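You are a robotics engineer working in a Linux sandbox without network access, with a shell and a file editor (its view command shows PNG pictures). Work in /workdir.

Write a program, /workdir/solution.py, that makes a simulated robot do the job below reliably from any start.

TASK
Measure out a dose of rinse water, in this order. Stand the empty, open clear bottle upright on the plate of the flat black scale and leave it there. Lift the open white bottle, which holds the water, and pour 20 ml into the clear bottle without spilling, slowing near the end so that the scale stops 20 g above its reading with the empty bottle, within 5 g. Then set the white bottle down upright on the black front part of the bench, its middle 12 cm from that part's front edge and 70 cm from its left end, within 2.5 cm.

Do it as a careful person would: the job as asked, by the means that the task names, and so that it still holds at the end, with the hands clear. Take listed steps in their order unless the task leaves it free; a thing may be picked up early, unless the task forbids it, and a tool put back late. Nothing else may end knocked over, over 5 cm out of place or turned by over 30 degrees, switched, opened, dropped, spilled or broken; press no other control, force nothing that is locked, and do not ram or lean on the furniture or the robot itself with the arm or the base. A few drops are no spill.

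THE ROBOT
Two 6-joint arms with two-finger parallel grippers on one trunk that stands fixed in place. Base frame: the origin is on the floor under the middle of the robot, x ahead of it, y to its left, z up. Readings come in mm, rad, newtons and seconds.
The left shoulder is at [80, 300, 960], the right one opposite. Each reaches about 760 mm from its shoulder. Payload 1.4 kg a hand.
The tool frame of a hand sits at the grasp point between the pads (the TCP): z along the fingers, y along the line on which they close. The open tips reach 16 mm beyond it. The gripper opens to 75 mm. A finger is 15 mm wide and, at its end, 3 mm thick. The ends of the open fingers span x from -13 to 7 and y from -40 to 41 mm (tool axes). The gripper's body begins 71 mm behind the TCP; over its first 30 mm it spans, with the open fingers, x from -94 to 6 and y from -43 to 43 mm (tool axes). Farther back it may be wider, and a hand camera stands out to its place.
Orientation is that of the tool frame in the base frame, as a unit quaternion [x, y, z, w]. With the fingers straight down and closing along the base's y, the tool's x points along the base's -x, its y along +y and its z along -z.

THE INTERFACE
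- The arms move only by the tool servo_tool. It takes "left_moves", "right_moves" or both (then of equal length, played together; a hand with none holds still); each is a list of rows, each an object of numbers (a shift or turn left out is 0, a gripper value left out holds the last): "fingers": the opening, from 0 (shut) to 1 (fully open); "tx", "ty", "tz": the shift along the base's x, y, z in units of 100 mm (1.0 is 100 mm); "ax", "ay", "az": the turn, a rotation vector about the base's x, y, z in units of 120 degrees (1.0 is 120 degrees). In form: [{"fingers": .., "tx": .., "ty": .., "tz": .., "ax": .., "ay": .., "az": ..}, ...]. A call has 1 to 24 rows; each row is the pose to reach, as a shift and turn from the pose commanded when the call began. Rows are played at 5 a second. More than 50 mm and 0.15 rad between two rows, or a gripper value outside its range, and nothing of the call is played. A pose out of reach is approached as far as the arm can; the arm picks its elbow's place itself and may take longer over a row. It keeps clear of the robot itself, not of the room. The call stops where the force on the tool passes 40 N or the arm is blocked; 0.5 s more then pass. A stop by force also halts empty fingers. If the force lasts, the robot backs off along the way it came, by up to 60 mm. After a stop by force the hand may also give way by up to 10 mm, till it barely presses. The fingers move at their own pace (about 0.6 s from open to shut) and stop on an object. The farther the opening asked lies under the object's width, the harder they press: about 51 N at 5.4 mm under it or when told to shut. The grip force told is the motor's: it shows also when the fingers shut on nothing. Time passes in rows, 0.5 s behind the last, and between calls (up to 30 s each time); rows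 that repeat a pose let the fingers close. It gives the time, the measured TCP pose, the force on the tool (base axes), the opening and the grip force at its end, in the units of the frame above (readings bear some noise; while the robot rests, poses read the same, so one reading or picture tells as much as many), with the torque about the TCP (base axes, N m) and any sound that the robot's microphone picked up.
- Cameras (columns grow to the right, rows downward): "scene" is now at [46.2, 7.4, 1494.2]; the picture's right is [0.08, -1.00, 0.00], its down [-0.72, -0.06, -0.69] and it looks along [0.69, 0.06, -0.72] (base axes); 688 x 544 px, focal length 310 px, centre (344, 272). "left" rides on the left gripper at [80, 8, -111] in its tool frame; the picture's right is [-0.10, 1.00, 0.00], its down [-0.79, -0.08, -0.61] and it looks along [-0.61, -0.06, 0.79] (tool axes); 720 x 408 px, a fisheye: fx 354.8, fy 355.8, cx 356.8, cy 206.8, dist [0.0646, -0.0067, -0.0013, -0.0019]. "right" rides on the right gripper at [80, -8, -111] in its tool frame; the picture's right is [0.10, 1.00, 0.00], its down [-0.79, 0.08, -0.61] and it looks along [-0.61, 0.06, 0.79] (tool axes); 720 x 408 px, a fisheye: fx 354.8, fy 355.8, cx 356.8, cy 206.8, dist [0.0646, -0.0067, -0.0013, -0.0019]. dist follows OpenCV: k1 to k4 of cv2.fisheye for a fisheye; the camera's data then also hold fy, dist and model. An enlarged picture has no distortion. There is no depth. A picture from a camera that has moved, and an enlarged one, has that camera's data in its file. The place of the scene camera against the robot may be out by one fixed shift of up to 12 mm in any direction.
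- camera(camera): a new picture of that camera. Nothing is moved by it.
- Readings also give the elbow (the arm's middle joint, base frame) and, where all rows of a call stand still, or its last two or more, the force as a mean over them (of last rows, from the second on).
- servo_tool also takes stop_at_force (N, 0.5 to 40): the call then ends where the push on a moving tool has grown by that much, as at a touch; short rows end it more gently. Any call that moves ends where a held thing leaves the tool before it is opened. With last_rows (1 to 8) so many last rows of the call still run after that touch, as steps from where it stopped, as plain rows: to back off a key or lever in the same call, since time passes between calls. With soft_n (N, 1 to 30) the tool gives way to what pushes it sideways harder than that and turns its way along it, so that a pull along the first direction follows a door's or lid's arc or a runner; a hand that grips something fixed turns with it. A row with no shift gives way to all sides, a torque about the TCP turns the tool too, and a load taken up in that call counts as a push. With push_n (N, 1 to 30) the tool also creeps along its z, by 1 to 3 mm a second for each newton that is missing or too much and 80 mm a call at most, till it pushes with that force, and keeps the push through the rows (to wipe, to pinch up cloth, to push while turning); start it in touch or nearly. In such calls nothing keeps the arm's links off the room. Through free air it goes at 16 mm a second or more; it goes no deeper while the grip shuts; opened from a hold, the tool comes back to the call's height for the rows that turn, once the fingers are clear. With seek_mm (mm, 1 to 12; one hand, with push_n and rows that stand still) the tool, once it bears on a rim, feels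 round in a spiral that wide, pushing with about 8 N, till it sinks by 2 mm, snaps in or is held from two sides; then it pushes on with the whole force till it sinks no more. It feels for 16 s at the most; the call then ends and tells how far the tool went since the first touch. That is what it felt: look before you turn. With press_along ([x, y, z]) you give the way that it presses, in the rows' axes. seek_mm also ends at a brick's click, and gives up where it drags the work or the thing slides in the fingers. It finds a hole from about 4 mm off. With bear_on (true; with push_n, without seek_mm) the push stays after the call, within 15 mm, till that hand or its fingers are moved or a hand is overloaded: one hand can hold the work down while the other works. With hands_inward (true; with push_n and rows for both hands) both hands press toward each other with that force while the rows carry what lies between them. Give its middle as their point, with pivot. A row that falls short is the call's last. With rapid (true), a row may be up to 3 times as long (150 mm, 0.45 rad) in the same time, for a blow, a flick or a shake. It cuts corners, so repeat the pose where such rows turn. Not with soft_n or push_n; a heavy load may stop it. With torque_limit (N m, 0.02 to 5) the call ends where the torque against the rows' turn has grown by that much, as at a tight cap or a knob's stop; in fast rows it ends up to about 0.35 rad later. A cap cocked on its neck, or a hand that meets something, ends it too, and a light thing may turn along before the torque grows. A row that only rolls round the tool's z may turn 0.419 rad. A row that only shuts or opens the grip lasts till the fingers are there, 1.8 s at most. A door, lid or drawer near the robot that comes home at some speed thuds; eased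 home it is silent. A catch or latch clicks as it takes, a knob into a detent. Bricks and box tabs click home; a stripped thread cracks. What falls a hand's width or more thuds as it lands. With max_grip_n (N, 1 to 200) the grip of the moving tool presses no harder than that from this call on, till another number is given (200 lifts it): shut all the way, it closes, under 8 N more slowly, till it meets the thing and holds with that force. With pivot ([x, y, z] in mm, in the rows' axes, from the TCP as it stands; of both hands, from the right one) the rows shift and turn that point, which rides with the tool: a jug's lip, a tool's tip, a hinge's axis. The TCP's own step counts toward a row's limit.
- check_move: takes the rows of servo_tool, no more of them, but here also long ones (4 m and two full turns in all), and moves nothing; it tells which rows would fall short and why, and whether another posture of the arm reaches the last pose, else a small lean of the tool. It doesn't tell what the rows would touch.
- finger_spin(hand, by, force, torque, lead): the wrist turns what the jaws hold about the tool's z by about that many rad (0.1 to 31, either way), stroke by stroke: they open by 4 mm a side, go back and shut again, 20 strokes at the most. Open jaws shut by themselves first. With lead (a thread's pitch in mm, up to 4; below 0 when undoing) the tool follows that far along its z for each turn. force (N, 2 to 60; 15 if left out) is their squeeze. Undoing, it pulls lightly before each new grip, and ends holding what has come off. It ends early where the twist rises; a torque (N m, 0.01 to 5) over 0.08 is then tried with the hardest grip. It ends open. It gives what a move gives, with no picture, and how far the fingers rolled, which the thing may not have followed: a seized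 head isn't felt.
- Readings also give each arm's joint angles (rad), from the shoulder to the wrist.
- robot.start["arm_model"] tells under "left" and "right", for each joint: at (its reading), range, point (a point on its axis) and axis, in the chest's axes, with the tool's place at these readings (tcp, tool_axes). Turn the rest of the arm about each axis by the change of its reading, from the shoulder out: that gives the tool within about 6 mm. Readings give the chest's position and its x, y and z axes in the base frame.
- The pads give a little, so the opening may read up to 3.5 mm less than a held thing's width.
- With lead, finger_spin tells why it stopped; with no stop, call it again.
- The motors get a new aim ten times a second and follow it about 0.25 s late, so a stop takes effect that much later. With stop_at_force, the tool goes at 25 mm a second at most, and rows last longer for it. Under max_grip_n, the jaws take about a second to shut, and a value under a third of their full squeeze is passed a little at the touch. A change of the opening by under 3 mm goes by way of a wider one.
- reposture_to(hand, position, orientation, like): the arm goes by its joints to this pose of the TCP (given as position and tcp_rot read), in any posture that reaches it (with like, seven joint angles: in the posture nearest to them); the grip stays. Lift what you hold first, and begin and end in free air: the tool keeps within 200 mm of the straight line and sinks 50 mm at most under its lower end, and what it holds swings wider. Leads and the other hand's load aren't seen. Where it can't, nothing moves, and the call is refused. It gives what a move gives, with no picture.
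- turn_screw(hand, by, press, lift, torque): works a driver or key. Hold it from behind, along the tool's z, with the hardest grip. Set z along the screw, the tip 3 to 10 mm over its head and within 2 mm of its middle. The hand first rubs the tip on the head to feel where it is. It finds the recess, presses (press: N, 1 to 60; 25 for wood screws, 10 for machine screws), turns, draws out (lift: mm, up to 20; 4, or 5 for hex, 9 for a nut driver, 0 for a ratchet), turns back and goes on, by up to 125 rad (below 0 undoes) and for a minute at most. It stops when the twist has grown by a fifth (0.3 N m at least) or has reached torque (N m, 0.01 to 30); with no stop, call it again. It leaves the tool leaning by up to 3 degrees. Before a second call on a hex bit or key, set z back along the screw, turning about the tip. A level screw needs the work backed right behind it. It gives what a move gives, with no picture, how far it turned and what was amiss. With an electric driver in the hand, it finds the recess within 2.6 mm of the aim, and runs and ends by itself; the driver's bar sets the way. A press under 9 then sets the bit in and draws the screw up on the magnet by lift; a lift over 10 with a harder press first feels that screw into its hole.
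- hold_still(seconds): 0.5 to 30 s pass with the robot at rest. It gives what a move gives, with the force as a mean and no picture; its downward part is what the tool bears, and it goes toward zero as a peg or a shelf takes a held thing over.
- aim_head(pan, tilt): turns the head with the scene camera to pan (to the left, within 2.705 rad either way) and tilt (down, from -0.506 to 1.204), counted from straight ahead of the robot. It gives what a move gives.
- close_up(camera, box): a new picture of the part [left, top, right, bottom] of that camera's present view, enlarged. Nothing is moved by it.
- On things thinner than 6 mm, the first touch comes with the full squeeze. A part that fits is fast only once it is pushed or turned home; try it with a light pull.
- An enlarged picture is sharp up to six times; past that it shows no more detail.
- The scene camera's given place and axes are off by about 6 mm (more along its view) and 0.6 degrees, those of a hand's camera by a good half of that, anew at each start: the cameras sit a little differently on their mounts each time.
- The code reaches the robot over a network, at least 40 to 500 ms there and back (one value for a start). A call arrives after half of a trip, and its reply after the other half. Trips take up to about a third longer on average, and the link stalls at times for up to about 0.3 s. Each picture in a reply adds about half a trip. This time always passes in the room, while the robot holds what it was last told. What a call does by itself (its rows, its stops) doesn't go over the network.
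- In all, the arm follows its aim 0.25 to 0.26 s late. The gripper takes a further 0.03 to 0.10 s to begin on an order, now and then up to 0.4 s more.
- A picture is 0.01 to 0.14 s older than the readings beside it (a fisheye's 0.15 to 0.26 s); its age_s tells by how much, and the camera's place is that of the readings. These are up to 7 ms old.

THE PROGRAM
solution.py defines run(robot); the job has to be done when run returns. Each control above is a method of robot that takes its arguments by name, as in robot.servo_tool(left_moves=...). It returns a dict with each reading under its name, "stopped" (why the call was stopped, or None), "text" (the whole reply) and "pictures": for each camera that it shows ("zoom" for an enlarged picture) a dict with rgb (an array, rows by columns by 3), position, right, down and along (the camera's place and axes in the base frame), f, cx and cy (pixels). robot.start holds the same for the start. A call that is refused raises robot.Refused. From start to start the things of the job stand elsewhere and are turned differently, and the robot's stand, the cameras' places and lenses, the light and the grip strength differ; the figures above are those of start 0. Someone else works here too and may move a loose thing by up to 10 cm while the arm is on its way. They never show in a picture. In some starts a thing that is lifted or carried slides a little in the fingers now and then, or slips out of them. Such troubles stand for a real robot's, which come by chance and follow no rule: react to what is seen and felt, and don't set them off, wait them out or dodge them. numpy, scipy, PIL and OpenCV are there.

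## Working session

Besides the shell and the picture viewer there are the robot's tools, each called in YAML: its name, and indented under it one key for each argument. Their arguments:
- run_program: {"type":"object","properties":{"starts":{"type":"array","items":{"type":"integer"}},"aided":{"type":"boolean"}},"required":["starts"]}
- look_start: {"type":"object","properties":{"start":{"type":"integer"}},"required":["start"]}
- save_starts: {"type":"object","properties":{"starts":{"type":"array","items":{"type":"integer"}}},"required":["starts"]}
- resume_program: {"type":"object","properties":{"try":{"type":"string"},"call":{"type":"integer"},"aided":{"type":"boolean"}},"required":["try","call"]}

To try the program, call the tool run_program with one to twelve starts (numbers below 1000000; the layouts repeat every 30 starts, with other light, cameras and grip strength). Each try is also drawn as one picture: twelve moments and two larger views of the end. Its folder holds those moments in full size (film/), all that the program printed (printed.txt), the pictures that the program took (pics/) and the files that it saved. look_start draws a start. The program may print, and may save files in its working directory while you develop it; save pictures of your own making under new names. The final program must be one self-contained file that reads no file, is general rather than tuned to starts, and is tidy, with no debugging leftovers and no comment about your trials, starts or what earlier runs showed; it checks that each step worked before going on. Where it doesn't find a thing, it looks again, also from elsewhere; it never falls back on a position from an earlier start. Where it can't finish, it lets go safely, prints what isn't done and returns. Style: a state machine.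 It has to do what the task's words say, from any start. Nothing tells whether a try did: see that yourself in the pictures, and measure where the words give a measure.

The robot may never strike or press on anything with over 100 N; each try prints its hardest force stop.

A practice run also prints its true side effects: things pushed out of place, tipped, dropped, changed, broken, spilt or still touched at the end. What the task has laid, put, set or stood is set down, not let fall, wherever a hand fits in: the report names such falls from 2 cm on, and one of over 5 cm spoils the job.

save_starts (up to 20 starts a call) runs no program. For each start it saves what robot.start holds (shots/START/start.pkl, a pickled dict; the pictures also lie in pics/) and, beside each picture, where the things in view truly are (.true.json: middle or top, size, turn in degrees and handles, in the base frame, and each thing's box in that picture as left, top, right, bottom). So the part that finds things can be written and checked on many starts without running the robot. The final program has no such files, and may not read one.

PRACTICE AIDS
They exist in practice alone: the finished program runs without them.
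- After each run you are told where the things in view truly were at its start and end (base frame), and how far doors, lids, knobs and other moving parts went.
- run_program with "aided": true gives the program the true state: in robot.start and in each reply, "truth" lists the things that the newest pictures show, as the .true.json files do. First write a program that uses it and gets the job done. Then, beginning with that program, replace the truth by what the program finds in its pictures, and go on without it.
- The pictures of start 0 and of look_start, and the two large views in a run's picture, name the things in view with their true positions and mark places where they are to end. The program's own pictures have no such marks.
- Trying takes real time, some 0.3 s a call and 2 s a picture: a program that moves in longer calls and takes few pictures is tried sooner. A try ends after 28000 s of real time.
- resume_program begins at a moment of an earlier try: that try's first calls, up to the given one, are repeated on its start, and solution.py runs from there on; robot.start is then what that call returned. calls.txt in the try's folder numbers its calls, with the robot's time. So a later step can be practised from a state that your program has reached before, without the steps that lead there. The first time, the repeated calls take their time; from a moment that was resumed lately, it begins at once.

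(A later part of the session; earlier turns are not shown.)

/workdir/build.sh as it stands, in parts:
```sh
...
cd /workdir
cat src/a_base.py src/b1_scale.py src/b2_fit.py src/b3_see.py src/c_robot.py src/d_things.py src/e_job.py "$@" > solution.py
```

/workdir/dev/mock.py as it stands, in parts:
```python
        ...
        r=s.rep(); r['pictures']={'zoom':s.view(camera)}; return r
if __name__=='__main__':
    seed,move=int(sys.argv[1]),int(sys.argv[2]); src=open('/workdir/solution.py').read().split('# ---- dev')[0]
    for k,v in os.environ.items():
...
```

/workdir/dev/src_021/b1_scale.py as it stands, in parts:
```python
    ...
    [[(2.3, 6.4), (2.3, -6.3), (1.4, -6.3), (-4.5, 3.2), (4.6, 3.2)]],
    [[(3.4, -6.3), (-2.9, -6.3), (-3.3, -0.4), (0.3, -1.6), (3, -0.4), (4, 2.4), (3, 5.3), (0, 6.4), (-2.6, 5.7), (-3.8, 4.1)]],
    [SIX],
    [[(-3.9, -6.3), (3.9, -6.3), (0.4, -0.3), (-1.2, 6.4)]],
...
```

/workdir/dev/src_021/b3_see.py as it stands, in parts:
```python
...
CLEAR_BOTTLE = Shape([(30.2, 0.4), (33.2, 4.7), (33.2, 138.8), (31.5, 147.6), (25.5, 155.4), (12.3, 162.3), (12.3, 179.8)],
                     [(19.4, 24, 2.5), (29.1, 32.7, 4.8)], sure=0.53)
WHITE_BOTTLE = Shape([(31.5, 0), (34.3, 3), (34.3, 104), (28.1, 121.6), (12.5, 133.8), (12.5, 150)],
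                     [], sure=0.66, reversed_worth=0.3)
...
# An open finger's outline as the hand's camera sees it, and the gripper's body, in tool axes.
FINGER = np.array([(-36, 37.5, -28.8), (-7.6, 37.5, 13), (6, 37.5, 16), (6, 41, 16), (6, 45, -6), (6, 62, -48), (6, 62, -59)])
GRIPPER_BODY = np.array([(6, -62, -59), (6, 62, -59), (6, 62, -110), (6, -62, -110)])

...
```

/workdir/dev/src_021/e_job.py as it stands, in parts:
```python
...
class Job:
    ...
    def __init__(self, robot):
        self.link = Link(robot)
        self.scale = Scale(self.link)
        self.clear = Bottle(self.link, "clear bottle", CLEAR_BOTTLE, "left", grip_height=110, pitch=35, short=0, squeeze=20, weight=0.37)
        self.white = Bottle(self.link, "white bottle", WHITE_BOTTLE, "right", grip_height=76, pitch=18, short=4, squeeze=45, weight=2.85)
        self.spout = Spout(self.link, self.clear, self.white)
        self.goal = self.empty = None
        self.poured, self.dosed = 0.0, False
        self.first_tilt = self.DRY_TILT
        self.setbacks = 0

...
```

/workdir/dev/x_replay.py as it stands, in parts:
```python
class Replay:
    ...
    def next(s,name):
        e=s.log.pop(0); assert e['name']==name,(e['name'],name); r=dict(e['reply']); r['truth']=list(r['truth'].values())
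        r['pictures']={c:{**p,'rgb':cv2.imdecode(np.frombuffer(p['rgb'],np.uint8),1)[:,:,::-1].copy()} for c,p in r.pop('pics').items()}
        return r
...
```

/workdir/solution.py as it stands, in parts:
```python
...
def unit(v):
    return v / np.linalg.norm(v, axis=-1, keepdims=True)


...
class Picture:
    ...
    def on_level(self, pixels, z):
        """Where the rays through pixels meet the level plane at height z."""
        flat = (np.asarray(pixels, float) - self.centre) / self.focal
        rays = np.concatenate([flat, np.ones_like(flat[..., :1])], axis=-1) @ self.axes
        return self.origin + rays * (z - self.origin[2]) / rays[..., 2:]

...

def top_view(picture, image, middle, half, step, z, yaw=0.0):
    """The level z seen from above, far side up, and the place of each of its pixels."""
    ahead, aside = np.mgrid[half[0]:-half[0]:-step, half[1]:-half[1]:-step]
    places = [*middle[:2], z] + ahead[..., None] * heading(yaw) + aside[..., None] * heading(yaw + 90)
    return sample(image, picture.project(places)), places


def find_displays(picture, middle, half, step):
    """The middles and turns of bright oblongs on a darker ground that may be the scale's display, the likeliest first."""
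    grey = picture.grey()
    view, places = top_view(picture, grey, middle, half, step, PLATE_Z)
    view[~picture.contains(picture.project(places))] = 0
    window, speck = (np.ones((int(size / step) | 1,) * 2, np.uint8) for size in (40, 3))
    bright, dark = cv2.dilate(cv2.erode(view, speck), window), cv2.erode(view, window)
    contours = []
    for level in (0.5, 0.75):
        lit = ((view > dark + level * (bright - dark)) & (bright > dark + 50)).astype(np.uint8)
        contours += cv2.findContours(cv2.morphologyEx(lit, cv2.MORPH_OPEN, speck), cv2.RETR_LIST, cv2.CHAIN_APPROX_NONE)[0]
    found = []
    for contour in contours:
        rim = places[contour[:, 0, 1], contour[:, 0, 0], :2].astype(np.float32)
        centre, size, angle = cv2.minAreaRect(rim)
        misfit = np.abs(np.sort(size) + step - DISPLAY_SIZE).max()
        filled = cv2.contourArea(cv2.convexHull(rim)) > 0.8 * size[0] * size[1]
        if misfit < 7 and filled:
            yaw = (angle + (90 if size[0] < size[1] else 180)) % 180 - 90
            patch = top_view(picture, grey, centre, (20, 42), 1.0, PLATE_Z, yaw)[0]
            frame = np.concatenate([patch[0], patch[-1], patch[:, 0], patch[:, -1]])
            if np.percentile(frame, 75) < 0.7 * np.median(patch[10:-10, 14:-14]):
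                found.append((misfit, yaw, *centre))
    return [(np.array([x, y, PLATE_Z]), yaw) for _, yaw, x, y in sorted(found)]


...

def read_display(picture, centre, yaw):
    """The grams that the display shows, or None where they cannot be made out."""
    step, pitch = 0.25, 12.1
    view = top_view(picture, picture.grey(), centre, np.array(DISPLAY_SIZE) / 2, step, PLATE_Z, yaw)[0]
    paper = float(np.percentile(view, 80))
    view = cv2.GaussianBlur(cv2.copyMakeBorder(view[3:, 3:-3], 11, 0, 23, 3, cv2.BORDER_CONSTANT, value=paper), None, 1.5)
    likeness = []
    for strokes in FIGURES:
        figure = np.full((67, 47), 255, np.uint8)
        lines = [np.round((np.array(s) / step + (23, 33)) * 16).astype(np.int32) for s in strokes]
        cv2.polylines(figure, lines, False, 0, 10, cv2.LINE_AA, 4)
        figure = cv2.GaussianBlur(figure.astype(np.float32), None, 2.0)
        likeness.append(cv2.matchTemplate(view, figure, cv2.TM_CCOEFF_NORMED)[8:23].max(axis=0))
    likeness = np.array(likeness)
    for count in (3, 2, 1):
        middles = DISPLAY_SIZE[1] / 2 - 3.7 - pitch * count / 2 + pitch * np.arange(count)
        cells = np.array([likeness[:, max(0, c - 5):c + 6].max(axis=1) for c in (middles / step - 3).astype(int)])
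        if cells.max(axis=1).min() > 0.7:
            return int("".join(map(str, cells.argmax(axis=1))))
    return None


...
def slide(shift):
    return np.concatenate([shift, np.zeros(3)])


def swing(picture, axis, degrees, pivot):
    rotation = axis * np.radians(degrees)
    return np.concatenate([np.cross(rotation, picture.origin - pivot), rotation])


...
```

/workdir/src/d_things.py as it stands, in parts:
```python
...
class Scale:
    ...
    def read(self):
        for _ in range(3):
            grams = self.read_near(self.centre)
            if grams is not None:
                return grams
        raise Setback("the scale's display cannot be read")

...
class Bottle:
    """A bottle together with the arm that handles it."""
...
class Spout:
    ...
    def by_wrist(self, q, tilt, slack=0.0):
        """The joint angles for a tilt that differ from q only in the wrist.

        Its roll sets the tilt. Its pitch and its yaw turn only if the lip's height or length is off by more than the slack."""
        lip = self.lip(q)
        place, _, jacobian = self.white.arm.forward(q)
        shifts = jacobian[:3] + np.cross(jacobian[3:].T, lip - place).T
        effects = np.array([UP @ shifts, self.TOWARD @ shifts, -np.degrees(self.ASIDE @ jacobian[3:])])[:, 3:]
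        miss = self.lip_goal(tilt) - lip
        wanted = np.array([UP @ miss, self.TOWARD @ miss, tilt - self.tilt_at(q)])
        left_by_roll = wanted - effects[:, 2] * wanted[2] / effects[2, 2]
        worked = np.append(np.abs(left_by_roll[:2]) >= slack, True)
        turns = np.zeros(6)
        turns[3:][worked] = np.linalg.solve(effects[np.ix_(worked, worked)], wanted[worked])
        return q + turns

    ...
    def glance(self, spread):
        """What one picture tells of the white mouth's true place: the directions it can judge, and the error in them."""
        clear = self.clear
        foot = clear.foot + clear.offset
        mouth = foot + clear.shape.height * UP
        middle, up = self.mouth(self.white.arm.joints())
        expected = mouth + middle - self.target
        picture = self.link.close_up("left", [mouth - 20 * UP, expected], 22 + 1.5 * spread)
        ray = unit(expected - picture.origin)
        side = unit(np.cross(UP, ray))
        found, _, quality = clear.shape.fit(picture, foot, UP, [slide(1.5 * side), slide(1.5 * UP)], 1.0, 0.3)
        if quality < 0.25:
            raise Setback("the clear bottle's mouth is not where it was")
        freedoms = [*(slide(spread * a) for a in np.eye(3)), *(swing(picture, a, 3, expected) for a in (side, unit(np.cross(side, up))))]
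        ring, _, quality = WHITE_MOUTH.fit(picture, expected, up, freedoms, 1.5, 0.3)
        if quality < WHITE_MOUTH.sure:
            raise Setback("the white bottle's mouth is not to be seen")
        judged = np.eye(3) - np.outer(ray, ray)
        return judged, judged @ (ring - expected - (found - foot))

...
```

```bash
cd /workdir && python - <<'E'
def sub(p,a,b):
    s=open(p).read(); assert s.count(a)==1,(p,a); open(p,'w').write(s.replace(a,b))
sub('src/b1_scale.py','''    [[(3.4, -6.3), (-2.9, -6.3), (-3.3, -0.4), (0.3, -1.6), (3, -0.4), (4, 2.4), (3, 5.3), (0, 6.4), (-2.6, 5.7), (-3.8, 4.1)]],''',
'''    [[(3.4, -6.3), (-2.9, -6.3), (-3.3, -0.4), (0.3, -1.6), (3, -0.4), (4, 2.4), (3, 5.3), (0, 6.4), (-2.6, 5.7),
      (-3.8, 4.1)]],''')
sub('src/b3_see.py','''FINGER = np.array([(-36, 37.5, -28.8), (-7.6, 37.5, 13), (6, 37.5, 16), (6, 41, 16), (6, 45, -6), (6, 62, -48), (6, 62, -59)])''',
'''FINGER = np.array([(-36, 37.5, -28.8), (-7.6, 37.5, 13), (6, 37.5, 16), (6, 41, 16), (6, 45, -6), (6, 62, -48),
                   (6, 62, -59)])''')
sub('src/d_things.py','''        Its roll sets the tilt. Its pitch and its yaw turn only if the lip's height or length is off by more than the slack."""''',
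'''        Its roll sets the tilt. Its pitch and its yaw turn only if the lip is off its way by more than the slack."""''')
sub('src/d_things.py','''        freedoms = [*(slide(spread * a) for a in np.eye(3)), *(swing(picture, a, 3, expected) for a in (side, unit(np.cross(side, up))))]
''','''        freedoms = [*(slide(spread * a) for a in np.eye(3)),
                    *(swing(picture, a, 3, expected) for a in (side, unit(np.cross(side, up))))]
''')
sub('src/e_job.py','''        self.clear = Bottle(self.link, "clear bottle", CLEAR_BOTTLE, "left", grip_height=110, pitch=35, short=0, squeeze=20, weight=0.37)
        self.white = Bottle(self.link, "white bottle", WHITE_BOTTLE, "right", grip_height=76, pitch=18, short=4, squeeze=45, weight=2.85)
''','''        self.clear = Bottle(self.link, "clear bottle", CLEAR_BOTTLE, "left",
                            grip_height=110, pitch=35, short=0, squeeze=20, weight=0.37)
        self.white = Bottle(self.link, "white bottle", WHITE_BOTTLE, "right",
                            grip_height=76, pitch=18, short=4, squeeze=45, weight=2.85)
''')
E
./build.sh && awk 'length>125{print FILENAME": "FNR": "length}' solution.py; python dev/mock.py 2 0 0 8 25 | cut -c1-200; md5sum solution.py; cp solution.py dev/solution_022.py
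```

```text
0 255s 92p water 18.0 goal 1 gap 4.5 lip [ 0.3 -0.2  7. ] 0.5  | 
8 265s 99p water 20.9 goal 4 gap 3.8 lip [ 0.7 -0.1  6.8] 0.9  | 
25 256s 94p water 19.8 goal 1 gap 3.7 lip [1.  1.9 7. ] 2.3  | 
9513c6e22c6a4dfdb0bf171582c66526  solution.py
```

run_program:
  starts: [112,113,114,115,116,117,118,119,120,121,122,123]

```text
start 112: the program ran to its end; ended at 248 s after 198 calls; force stops 0; side effects: none; picture: runs/022_start112/film.png
truly, at the start (base frame, mm): clear spray bottle middle [623.0, 252.0, 850.0], turned -112.0 degrees; parcel scale pan top [659.0, 20.0, 778.0], turned -90.0 degrees; alcohol refill bottle middle [669.0, -149.0, 835.0], turned 140.0 degrees; repair bench top [890.0, -90.0, 760.0], turned -90.0 degrees; red refill cap middle [650.0, -300.0, 768.0], turned -90.0 degrees; parcel scale tare button middle [555.0, -35.0, 779.0], slid to -0.0 (shut 0.0, open 2.0); spray button middle [726.0, 478.0, 776.0], slid to -0.0 (shut 0.0, open 5.0); parcel scale middle [641.0, 20.0, 769.0], turned -90.0 degrees; red socket switch middle [800.0, 253.0, 798.0], turned to -12.0 degrees (shut -12.0, open 12.0); white spray head middle [827.0, 509.0, 776.0], turned -73.0 degrees
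truly, at the end (base frame, mm): clear spray bottle middle [633.0, 4.0, 868.0], turned -142.0 degrees; parcel scale pan top [659.0, 20.0, 778.0], turned -90.0 degrees; alcohol refill bottle middle [563.0, -188.0, 835.0], turned 140.0 degrees; repair bench top [890.0, -90.0, 760.0], turned -90.0 degrees
truly, parts that move: parcel scale tare button slides from 0 (shut) to 2 (open) mm: -0 at the start, -0 to -0 on the way, -0 at the end; spray button slides from 0 (shut) to 5 (open) mm: -0 at the start, -0 to -0 on the way, -0 at the end; red socket switch turns from -12 (shut) to 12 (open) degrees: -12 at the start, -12 to -12 on the way, -12 at the end
Poured 21 g; the white bottle stands 3 mm from its goal.

start 113: the program ran to its end; ended at 239 s after 208 calls; force stops 0; side effects: none; picture: runs/022_start113/film.png
truly, at the start (base frame, mm): clear spray bottle middle [634.0, 191.0, 850.0], turned 76.0 degrees; parcel scale pan top [629.0, 20.0, 778.0], turned -90.0 degrees; alcohol refill bottle middle [665.0, -166.0, 835.0], turned 129.0 degrees; repair bench top [840.0, -90.0, 760.0], turned -90.0 degrees; red refill cap middle [600.0, -300.0, 768.0], turned -90.0 degrees; parcel scale tare button middle [525.0, -35.0, 779.0], slid to -0.0 (shut 0.0, open 2.0); spray button middle [676.0, 478.0, 776.0], slid to -0.0 (shut 0.0, open 5.0); red socket switch middle [750.0, 253.0, 798.0], turned to -12.0 degrees (shut -12.0, open 12.0); parcel scale middle [611.0, 20.0, 769.0], turned -90.0 degrees; white spray head middle [777.0, 509.0, 776.0], turned -73.0 degrees; white phone frame middle [777.0, -369.0, 764.0], turned -63.0 degrees
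truly, at the end (base frame, mm): clear spray bottle middle [600.0, 6.0, 868.0], turned 45.0 degrees; parcel scale pan top [629.0, 20.0, 778.0], turned -90.0 degrees; alcohol refill bottle middle [518.0, -186.0, 835.0], turned 137.0 degrees; repair bench top [840.0, -90.0, 760.0], turned -90.0 degrees
truly, parts that move: parcel scale tare button slides from 0 (shut) to 2 (open) mm: -0 at the start, -0 to -0 on the way, -0 at the end; spray button slides from 0 (shut) to 5 (open) mm: -0 at the start, -0 to -0 on the way, -0 at the end; red socket switch turns from -12 (shut) to 12 (open) degrees: -12 at the start, -12 to -12 on the way, -12 at the end
Poured 20 g; the white bottle stands 8 mm from its goal.

start 114: the program ran to its end; ended at 381 s after 227 calls; force stops 0; side effects: none; picture: runs/022_start114/film.png
truly, at the start (base frame, mm): clear spray bottle middle [572.0, 213.0, 850.0], turned -123.0 degrees; parcel scale pan top [586.0, 70.0, 778.0], turned -90.0 degrees; alcohol refill bottle middle [601.0, -95.0, 835.0], turned -19.0 degrees; repair bench top [790.0, -40.0, 760.0], turned -90.0 degrees; red refill cap middle [550.0, -250.0, 768.0], turned -90.0 degrees; parcel scale middle [568.0, 70.0, 769.0], turned -90.0 degrees; parcel scale tare button middle [482.0, 15.0, 779.0], slid to -0.0 (shut 0.0, open 2.0); red socket switch middle [700.0, 303.0, 798.0], turned to -12.0 degrees (shut -12.0, open 12.0); spray button middle [626.0, 528.0, 776.0], slid to -0.0 (shut 0.0, open 5.0); white phone frame middle [727.0, -319.0, 764.0], turned -63.0 degrees; white spray head middle [727.0, 559.0, 776.0], turned -73.0 degrees; main circuit board middle [741.0, -468.0, 761.0], turned -91.0 degrees; steel screw tray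 middle [743.0, 120.0, 766.0], turned -86.0 degrees; large phone battery middle [782.0, -129.0, 783.0], turned -93.0 degrees; toothbrush middle [780.0, -500.0, 768.0], turned 86.0 degrees; white tablet middle [789.0, -124.0, 773.0], turned -95.0 degrees
truly, at the end (base frame, mm): clear spray bottle middle [558.0, 46.0, 868.0], turned -148.0 degrees; parcel scale pan top [586.0, 70.0, 778.0], turned -90.0 degrees; alcohol refill bottle middle [459.0, -136.0, 835.0], turned -19.0 degrees; repair bench top [790.0, -40.0, 760.0], turned -90.0 degrees
truly, parts that move: parcel scale tare button slides from 0 (shut) to 2 (open) mm: -0 at the start, -0 to -0 on the way, -0 at the end; red socket switch turns from -12 (shut) to 12 (open) degrees: -12 at the start, -12 to -12 on the way, -12 at the end; spray button slides from 0 (shut) to 5 (open) mm: -0 at the start, -0 to -0 on the way, -0 at the end
the pour was cut short
Poured 18 g; the white bottle stands 1 mm from its goal.

start 115: the program ran to its end; ended at 250 s after 193 calls; force stops 0; side effects: none; picture: runs/022_start115/film.png
truly, at the start (base frame, mm): clear spray bottle middle [643.0, 280.0, 850.0], turned -105.0 degrees; parcel scale pan top [669.0, 70.0, 778.0], turned -90.0 degrees; alcohol refill bottle middle [666.0, -103.0, 835.0], turned 45.0 degrees; repair bench top [890.0, -40.0, 760.0], turned -90.0 degrees; red refill cap middle [650.0, -250.0, 768.0], turned -90.0 degrees; parcel scale tare button middle [565.0, 15.0, 779.0], slid to -0.0 (shut 0.0, open 2.0); parcel scale middle [651.0, 70.0, 769.0], turned -90.0 degrees; red socket switch middle [800.0, 303.0, 798.0], turned to -12.0 degrees (shut -12.0, open 12.0); spray button middle [726.0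, 528.0, 776.0], slid to -0.0 (shut 0.0, open 5.0); white spray head middle [827.0, 559.0, 776.0], turned -73.0 degrees
truly, at the end (base frame, mm): clear spray bottle middle [643.0, 54.0, 868.0], turned -137.0 degrees; parcel scale pan top [669.0, 70.0, 778.0], turned -90.0 degrees; alcohol refill bottle middle [562.0, -136.0, 835.0], turned 45.0 degrees; repair bench top [890.0, -40.0, 760.0], turned -90.0 degrees
truly, parts that move: parcel scale tare button slides from 0 (shut) to 2 (open) mm: -0 at the start, -0 to -0 on the way, -0 at the end; red socket switch turns from -12 (shut) to 12 (open) degrees: -12 at the start, -12 to -12 on the way, -12 at the end; spray button slides from 0 (shut) to 5 (open) mm: -0 at the start, -0 to -0 on the way, -0 at the end
Poured 20 g; the white bottle stands 5 mm from its goal.

start 116: the program ran to its end; ended at 262 s after 176 calls; force stops 0; side effects: none; picture: runs/022_start116/film.png
truly, at the start (base frame, mm): clear spray bottle middle [535.0, 247.0, 850.0], turned 50.0 degrees; parcel scale pan top [568.0, 46.0, 778.0], turned -90.0 degrees; alcohol refill bottle middle [578.0, -164.0, 835.0], turned 154.0 degrees; repair bench top [840.0, -90.0, 760.0], turned -90.0 degrees; red refill cap middle [600.0, -300.0, 768.0], turned -90.0 degrees; parcel scale middle [550.0, 46.0, 769.0], turned -90.0 degrees; parcel scale tare button middle [464.0, -9.0, 779.0], slid to -0.0 (shut 0.0, open 2.0); spray button middle [676.0, 478.0, 776.0], slid to -0.0 (shut 0.0, open 5.0); red socket switch middle [750.0, 253.0, 798.0], turned to -12.0 degrees (shut -12.0, open 12.0); white spray head middle [777.0, 509.0, 776.0], turned -73.0 degrees; steel screw tray middle [725.0, 96.0, 766.0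], turned -86.0 degrees; white phone frame middle [777.0, -369.0, 764.0], turned -63.0 degrees
truly, at the end (base frame, mm): clear spray bottle middle [555.0, 33.0, 868.0], turned 22.0 degrees; parcel scale pan top [568.0, 46.0, 778.0], turned -90.0 degrees; alcohol refill bottle middle [514.0, -189.0, 835.0], turned 152.0 degrees; repair bench top [840.0, -90.0, 760.0], turned -90.0 degrees
truly, parts that move: parcel scale tare button slides from 0 (shut) to 2 (open) mm: -0 at the start, -0 to -0 on the way, -0 at the end; spray button slides from 0 (shut) to 5 (open) mm: -0 at the start, -0 to -0 on the way, -0 at the end; red socket switch turns from -12 (shut) to 12 (open) degrees: -12 at the start, -12 to -12 on the way, -12 at the end
Poured 22 g; the white bottle stands 5 mm from its goal.

start 117: the program ran to its end; ended at 238 s after 193 calls; force stops 0; side effects: none; picture: runs/022_start117/film.png
truly, at the start (base frame, mm): clear spray bottle middle [568.0, 173.0, 850.0], turned 162.0 degrees; parcel scale pan top [618.0, -1.0, 778.0], turned -90.0 degrees; alcohol refill bottle middle [624.0, -168.0, 835.0], turned -29.0 degrees; repair bench top [890.0, -140.0, 760.0], turned -90.0 degrees; red refill cap middle [650.0, -350.0, 768.0], turned -90.0 degrees; parcel scale tare button middle [514.0, -56.0, 779.0], slid to -0.0 (shut 0.0, open 2.0); spray button middle [726.0, 428.0, 776.0], slid to -0.0 (shut 0.0, open 5.0); parcel scale middle [600.0, -1.0, 769.0], turned -90.0 degrees; white spray head middle [827.0, 459.0, 776.0], turned -73.0 degrees; red socket switch middle [800.0, 203.0, 798.0], turned to -12.0 degrees (shut -12.0, open 12.0)
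truly, at the end (base frame, mm): clear spray bottle middle [594.0, -19.0, 868.0], turned 146.0 degrees; parcel scale pan top [618.0, -1.0, 778.0], turned -90.0 degrees; alcohol refill bottle middle [561.0, -237.0, 835.0], turned -36.0 degrees; repair bench top [890.0, -140.0, 760.0], turned -90.0 degrees
truly, parts that move: parcel scale tare button slides from 0 (shut) to 2 (open) mm: -0 at the start, -0 to -0 on the way, -0 at the end; spray button slides from 0 (shut) to 5 (open) mm: -0 at the start, -0 to -0 on the way, -0 at the end; red socket switch turns from -12 (shut) to 12 (open) degrees: -12 at the start, -12 to -12 on the way, -12 at the end
Poured 20 g; the white bottle stands 1 mm from its goal.

start 118: the program ran to its end; ended at 398 s after 241 calls; force stops 0; side effects: none; picture: runs/022_start118/film.png
truly, at the start (base frame, mm): clear spray bottle middle [557.0, 248.0, 850.0], turned 79.0 degrees; parcel scale pan top [603.0, 20.0, 778.0], turned -90.0 degrees; alcohol refill bottle middle [609.0, -177.0, 835.0], turned -99.0 degrees; repair bench top [840.0, -90.0, 760.0], turned -90.0 degrees; red refill cap middle [600.0, -300.0, 768.0], turned -90.0 degrees; parcel scale tare button middle [499.0, -35.0, 779.0], slid to -0.0 (shut 0.0, open 2.0); spray button middle [676.0, 478.0, 776.0], slid to -0.0 (shut 0.0, open 5.0); parcel scale middle [585.0, 20.0, 769.0], turned -90.0 degrees; red socket switch middle [750.0, 253.0, 798.0], turned to -12.0 degrees (shut -12.0, open 12.0); white spray head middle [777.0, 509.0, 776.0], turned -73.0 degrees; white phone frame middle [777.0, -369.0, 764.0], turned -63.0 degrees; steel screw tray middle [760.0, 70.0, 766.0], turned -86.0 degrees
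truly, at the end (base frame, mm): clear spray bottle middle [575.0, 1.0, 868.0], turned 50.0 degrees; parcel scale pan top [603.0, 20.0, 778.0], turned -90.0 degrees; alcohol refill bottle middle [514.0, -183.0, 835.0], turned -88.0 degrees; repair bench top [840.0, -90.0, 760.0], turned -90.0 degrees
truly, parts that move: parcel scale tare button slides from 0 (shut) to 2 (open) mm: -0 at the start, -0 to -0 on the way, -0 at the end; spray button slides from 0 (shut) to 5 (open) mm: -0 at the start, -0 to -0 on the way, -0 at the end; red socket switch turns from -12 (shut) to 12 (open) degrees: -12 at the start, -12 to -12 on the way, -12 at the end
BRING: the right arm was stopped: stopped in row 4 (right hand): the held thing left the tool; the commanded pose is now the measured one
Poured 20 g; the white bottle stands 6 mm from its goal.

start 119: the program ran to its end; ended at 232 s after 190 calls; force stops 0; side effects: none; picture: runs/022_start119/film.png
truly, at the start (base frame, mm): clear spray bottle middle [635.0, 222.0, 850.0], turned -112.0 degrees; parcel scale pan top [646.0, 70.0, 778.0], turned -90.0 degrees; alcohol refill bottle middle [677.0, -141.0, 835.0], turned -113.0 degrees; repair bench top [890.0, -40.0, 760.0], turned -90.0 degrees; red refill cap middle [650.0, -250.0, 768.0], turned -90.0 degrees; parcel scale tare button middle [542.0, 15.0, 779.0], slid to -0.0 (shut 0.0, open 2.0); parcel scale middle [628.0, 70.0, 769.0], turned -90.0 degrees; red socket switch middle [800.0, 303.0, 798.0], turned to -12.0 degrees (shut -12.0, open 12.0); spray button middle [726.0, 528.0, 776.0], slid to -0.0 (shut 0.0, open 5.0); white spray head middle [827.0, 559.0, 776.0], turned -73.0 degrees
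truly, at the end (base frame, mm): clear spray bottle middle [619.0, 51.0, 868.0], turned -139.0 degrees; parcel scale pan top [646.0, 70.0, 778.0], turned -90.0 degrees; alcohol refill bottle middle [564.0, -136.0, 835.0], turned -108.0 degrees; repair bench top [890.0, -40.0, 760.0], turned -90.0 degrees
truly, parts that move: parcel scale tare button slides from 0 (shut) to 2 (open) mm: -0 at the start, -0 to -0 on the way, -0 at the end; red socket switch turns from -12 (shut) to 12 (open) degrees: -12 at the start, -12 to -12 on the way, -12 at the end; spray button slides from 0 (shut) to 5 (open) mm: -0 at the start, -0 to -0 on the way, -0 at the end
Poured 20 g; the white bottle stands 4 mm from its goal.

start 120: the program ran to its end; ended at 229 s after 172 calls; force stops 0; side effects: none; picture: runs/022_start120/film.png
truly, at the start (base frame, mm): clear spray bottle middle [614.0, 260.0, 850.0], turned 114.0 degrees; parcel scale pan top [618.0, 93.0, 778.0], turned -90.0 degrees; alcohol refill bottle middle [645.0, -118.0, 835.0], turned 24.0 degrees; repair bench top [890.0, -40.0, 760.0], turned -90.0 degrees; red refill cap middle [650.0, -250.0, 768.0], turned -90.0 degrees; parcel scale tare button middle [514.0, 38.0, 779.0], slid to -0.0 (shut 0.0, open 2.0); parcel scale middle [600.0, 93.0, 769.0], turned -90.0 degrees; red socket switch middle [800.0, 303.0, 798.0], turned to -12.0 degrees (shut -12.0, open 12.0); spray button middle [726.0, 528.0, 776.0], slid to -0.0 (shut 0.0, open 5.0); steel screw tray middle [775.0, 143.0, 766.0], turned -86.0 degrees
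truly, at the end (base frame, mm): clear spray bottle middle [593.0, 69.0, 868.0], turned 85.0 degrees; parcel scale pan top [618.0, 93.0, 778.0], turned -90.0 degrees; alcohol refill bottle middle [562.0, -137.0, 835.0], turned 23.0 degrees; repair bench top [890.0, -40.0, 760.0], turned -90.0 degrees
truly, parts that move: parcel scale tare button slides from 0 (shut) to 2 (open) mm: -0 at the start, -0 to -0 on the way, -0 at the end; red socket switch turns from -12 (shut) to 12 (open) degrees: -12 at the start, -12 to -12 on the way, -12 at the end; spray button slides from 0 (shut) to 5 (open) mm: -0 at the start, -0 to -0 on the way, -0 at the end
Poured 20 g; the white bottle stands 1 mm from its goal.

start 121: the program ran to its end; ended at 241 s after 186 calls; force stops 0; side effects: none; picture: runs/022_start121/film.png
truly, at the start (base frame, mm): clear spray bottle middle [469.0, 206.0, 850.0], turned -22.0 degrees; parcel scale pan top [518.0, 44.0, 778.0], turned -90.0 degrees; alcohol refill bottle middle [522.0, -165.0, 835.0], turned 146.0 degrees; repair bench top [790.0, -90.0, 760.0], turned -90.0 degrees; red refill cap middle [550.0, -300.0, 768.0], turned -90.0 degrees; parcel scale middle [500.0, 44.0, 769.0], turned -90.0 degrees; spray button middle [626.0, 478.0, 776.0], slid to -0.0 (shut 0.0, open 5.0); parcel scale tare button middle [414.0, -11.0, 779.0], slid to -0.0 (shut 0.0, open 2.0); red socket switch middle [700.0, 253.0, 798.0], turned to -12.0 degrees (shut -12.0, open 12.0); white spray head middle [727.0, 509.0, 776.0], turned -73.0 degrees; white phone frame middle [727.0, -369.0, 764.0], turned -63.0 degrees; steel screw tray middle [675.0, 94.0, 766.0], turned -86.0 degrees; large phone battery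 middle [782.0, -179.0, 783.0], turned -93.0 degrees; white tablet middle [789.0, -174.0, 773.0], turned -95.0 degrees; main circuit board middle [741.0, -518.0, 761.0], turned -91.0 degrees; opened smartphone middle [793.0, -181.0, 782.0], turned -93.0 degrees
truly, at the end (base frame, mm): clear spray bottle middle [520.0, 44.0, 868.0], turned -42.0 degrees; parcel scale pan top [518.0, 44.0, 778.0], turned -90.0 degrees; alcohol refill bottle middle [465.0, -190.0, 835.0], turned 143.0 degrees; repair bench top [790.0, -90.0, 760.0], turned -90.0 degrees
truly, parts that move: spray button slides from 0 (shut) to 5 (open) mm: -0 at the start, -0 to -0 on the way, -0 at the end; parcel scale tare button slides from 0 (shut) to 2 (open) mm: -0 at the start, -0 to -0 on the way, -0 at the end; red socket switch turns from -12 (shut) to 12 (open) degrees: -12 at the start, -12 to -12 on the way, -12 at the end
Poured 20 g; the white bottle stands 4 mm from its goal.

start 122: the program ran to its end; ended at 255 s after 198 calls; force stops 0; side effects: none; picture: runs/022_start122/film.png
truly, at the start (base frame, mm): clear spray bottle middle [585.0, 317.0, 850.0], turned -171.0 degrees; parcel scale pan top [621.0, 70.0, 778.0], turned -90.0 degrees; alcohol refill bottle middle [636.0, -98.0, 835.0], turned -89.0 degrees; repair bench top [840.0, -40.0, 760.0], turned -90.0 degrees; red refill cap middle [600.0, -250.0, 768.0], turned -90.0 degrees; parcel scale tare button middle [517.0, 15.0, 779.0], slid to -0.0 (shut 0.0, open 2.0); spray button middle [676.0, 528.0, 776.0], slid to -0.0 (shut 0.0, open 5.0); white phone frame middle [777.0, -319.0, 764.0], turned -63.0 degrees; white spray head middle [777.0, 559.0, 776.0], turned -73.0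 degrees; parcel scale middle [603.0, 70.0, 769.0], turned -90.0 degrees
truly, at the end (base frame, mm): clear spray bottle middle [603.0, 52.0, 868.0], turned 150.0 degrees; parcel scale pan top [621.0, 70.0, 778.0], turned -90.0 degrees; alcohol refill bottle middle [512.0, -139.0, 835.0], turned -89.0 degrees; repair bench top [840.0, -40.0, 760.0], turned -90.0 degrees
truly, parts that move: parcel scale tare button slides from 0 (shut) to 2 (open) mm: -0 at the start, -0 to -0 on the way, -0 at the end; spray button slides from 0 (shut) to 5 (open) mm: -0 at the start, -0 to -0 on the way, -0 at the end; red socket switch turns from -12 (shut) to 12 (open) degrees: -12 at the start, -12 to -12 on the way, -12 at the end
Poured 19 g; the white bottle stands 2 mm from its goal.

start 123: the program ran to its end; ended at 284 s after 230 calls; force stops 0; side effects: none; picture: runs/022_start123/film.png
truly, at the start (base frame, mm): clear spray bottle middle [576.0, 191.0, 850.0], turned 113.0 degrees; parcel scale pan top [584.0, -30.0, 778.0], turned -90.0 degrees; alcohol refill bottle middle [618.0, -198.0, 835.0], turned 158.0 degrees; repair bench top [790.0, -140.0, 760.0], turned -90.0 degrees; red refill cap middle [550.0, -350.0, 768.0], turned -90.0 degrees; parcel scale tare button middle [480.0, -85.0, 779.0], slid to -0.0 (shut 0.0, open 2.0); spray button middle [626.0, 428.0, 776.0], slid to -0.0 (shut 0.0, open 5.0); white spray head middle [727.0, 459.0, 776.0], turned -73.0 degrees; red socket switch middle [700.0, 203.0, 798.0], turned to -12.0 degrees (shut -12.0, open 12.0); parcel scale middle [566.0, -30.0, 769.0], turned -90.0 degrees; white phone frame middle [727.0, -419.0, 764.0], turned -63.0 degrees; large phone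 battery middle [782.0, -229.0, 783.0], turned -93.0 degrees; white tablet middle [789.0, -224.0, 773.0], turned -95.0 degrees; opened smartphone middle [793.0, -231.0, 782.0], turned -93.0 degrees; black tablet middle [802.0, -234.0, 764.0], turned -93.0 degrees; repaired blue phone middle [815.0, 330.0, 764.0], turned -12.0 degrees
truly, at the end (base frame, mm): clear spray bottle middle [591.0, -31.0, 868.0], turned 93.0 degrees; parcel scale pan top [584.0, -30.0, 778.0], turned -90.0 degrees; alcohol refill bottle middle [465.0, -235.0, 835.0], turned 164.0 degrees; repair bench top [790.0, -140.0, 760.0], turned -90.0 degrees
truly, parts that move: parcel scale tare button slides from 0 (shut) to 2 (open) mm: -0 at the start, -0 to -0 on the way, -0 at the end; spray button slides from 0 (shut) to 5 (open) mm: -0 at the start, -0 to -0 on the way, -0 at the end; red socket switch turns from -12 (shut) to 12 (open) degrees: -12 at the start, -12 to -12 on the way, -12 at the end
FETCH_WHITE: the right arm was stopped: stopped in row 4 (right hand): the held thing left the tool; the commanded pose is now the measured one
Poured 20 g; the white bottle stands 5 mm from its goal.
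```

```bash
cd /workdir && ls runs/022_start118 runs/022_start118/film && ls runs/022_start118/pics | tail -5 && python - <<'E'
import numpy as np
D={112:((633,4),(659,20),(563,-188),(890,-90)),113:((600,6),(629,20),(518,-186),(840,-90)),114:((558,46),(586,70),(459,-136),(790,-40)),115:((643,54),(669,70),(562,-136),(890,-40)),116:((555,33),(568,46),(514,-189),(840,-90)),117:((594,-19),(618,-1),(561,-237),(890,-140)),118:((575,1),(603,20),(514,-183),(840,-90)),119:((619,51),(646,70),(564,-136),(890,-40)),120:((593,69),(618,93),(562,-137),(890,-40)),121:((520,44),(518,44),(465,-190),(790,-90)),122:((603,52),(621,70),(512,-139),(840,-40)),123:((591,-31),(584,-30),(465,-235),(790,-140))}
for s,(c,p,w,b) in D.items():
    print(s,'clear off plate middle',np.subtract(c,p),'white off goal %.1f'%np.linalg.norm(np.subtract(w,np.add(b,(-330,-100)))))
E
cat dev/q3.py; grep -n "left the tool" -B6 -A12 runs/022_start118/calls.txt | cut -c1-200 | head -50
```

```text
runs/022_start118:
calls.txt
film
film.png
pics
printed.txt
solution.py

runs/022_start118/film:
00_0s.png
01_28s.png
02_51s.png
03_67s.png
04_94s.png
05_120s.png
06_148s.png
07_186s.png
08_235s.png
09_277s.png
10_347s.png
11_398s.png
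275_zoom.png
277_zoom.json
277_zoom.png
279_zoom.json
279_zoom.png
112 clear off plate middle [-26 -16] white off goal 3.6
113 clear off plate middle [-29 -14] white off goal 8.9
114 clear off plate middle [-28 -24] white off goal 4.1
115 clear off plate middle [-26 -16] white off goal 4.5
116 clear off plate middle [-13 -13] white off goal 4.1
117 clear off plate middle [-24 -18] white off goal 3.2
118 clear off plate middle [-28 -19] white off goal 8.1
119 clear off plate middle [-27 -19] white off goal 5.7
120 clear off plate middle [-25 -24] white off goal 3.6
121 clear off plate middle [2 0] white off goal 5.0
122 clear off plate middle [-18 -18] white off goal 2.2
123 clear off plate middle [ 7 -1] white off goal 7.1
from V import *
ims=[]
for run in sys.argv[1:]:
    L=read(run)
    e=[e for e in L if e['tag']=='look_for' and e['reply']['pics']][-2]
    p=Picture(pic(e)); ims.append(cv2.resize((255*(p.rgb[130:540,150:560,::-1]/255)**.6).astype(np.uint8),(380,380)))
    cv2.putText(ims[-1],run,(5,20),0,.7,(0,255,0),2)
while len(ims)%4: ims.append(ims[0]*0)
cv2.imwrite('v/a.png',np.vstack([np.hstack(ims[i:i+4]) for i in range(0,len(ims),4)]))
```

View /workdir/runs/022_start118/film.png

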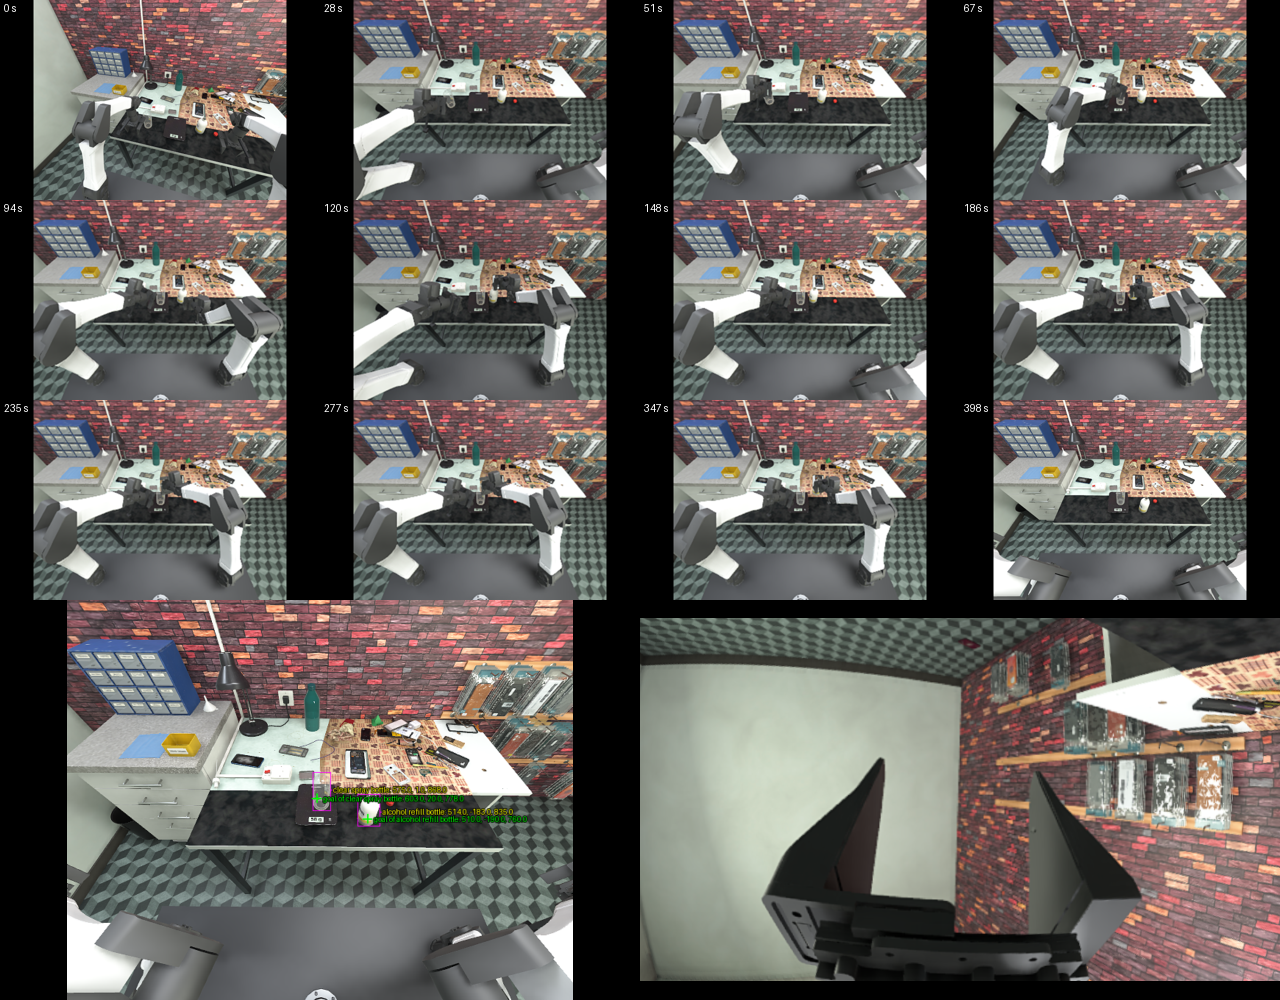

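```bash
cd /workdir && cat > dev/q40.py <<'E'
"""montage of the display with the empty bottle and at the end, for unaided runs"""
import sys,glob,json,cv2,numpy as np
G={'__name__':'x'}; exec(open('/workdir/solution.py').read().split('# ---- dev')[0],G)
def load(f):
    d=json.load(open(f)); d['rgb']=cv2.imread(f[:-5]+'.png')[:,:,::-1].copy(); return d
def reading(f):
    d=load(f)
    if d['position'][2]<1300: return None
    p=G['Picture'](d); mid=p.on_level(np.array([p.width/2,p.height/2]),778.)
    for c,y in G['find_displays'](p,mid,(55,70),.5):
        g=G['read_display'](p,c,y)
        if g is not None: return g,G['top_view'](p,p.rgb,c,(22,42),.4,778.,y)[0][:,:,::-1]
tiles=[]
for run in sys.argv[1:]:
    fs=sorted(glob.glob(f'runs/{run}/pics/*_zoom.json')); first=None; seen=0
    for f in fs:
        r=reading(f)
        if r and r[0]>=15:
            seen+=1
            if seen==3: first=r; break
    last=next(r for r in map(reading,fs[::-1]) if r)
    t=np.ascontiguousarray(np.vstack([np.zeros((22,420,3),np.uint8),np.hstack([first[1],last[1]])[:,:420]]))
    cv2.putText(t,run+'  empty | end',(5,16),0,.55,(0,255,0),1); tiles.append(t); print(run,first[0],last[0])
while len(tiles)%3: tiles.append(tiles[0]*0)
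cv2.imwrite('v/a.png',np.vstack([np.hstack(tiles[i:i+3]) for i in range(0,len(tiles),3)]))
E
python dev/q40.py $(cd runs; ls -d 022_*); head -3 runs/022_start118/calls.txt | cut -c1-250; grep -c . runs/022_start118/calls.txt
```

```text
022_start112 38 59
022_start113 38 58
022_start114 38 56
022_start115 38 58
022_start116 38 60
022_start117 38 58
022_start118 38 58
022_start119 38 58
022_start120 38 58
022_start121 38 58
022_start122 38 57
022_start123 38 58
1 1.0 s servo_tool
2 4.5 s servo_tool
3 8.7 s servo_tool
241
```

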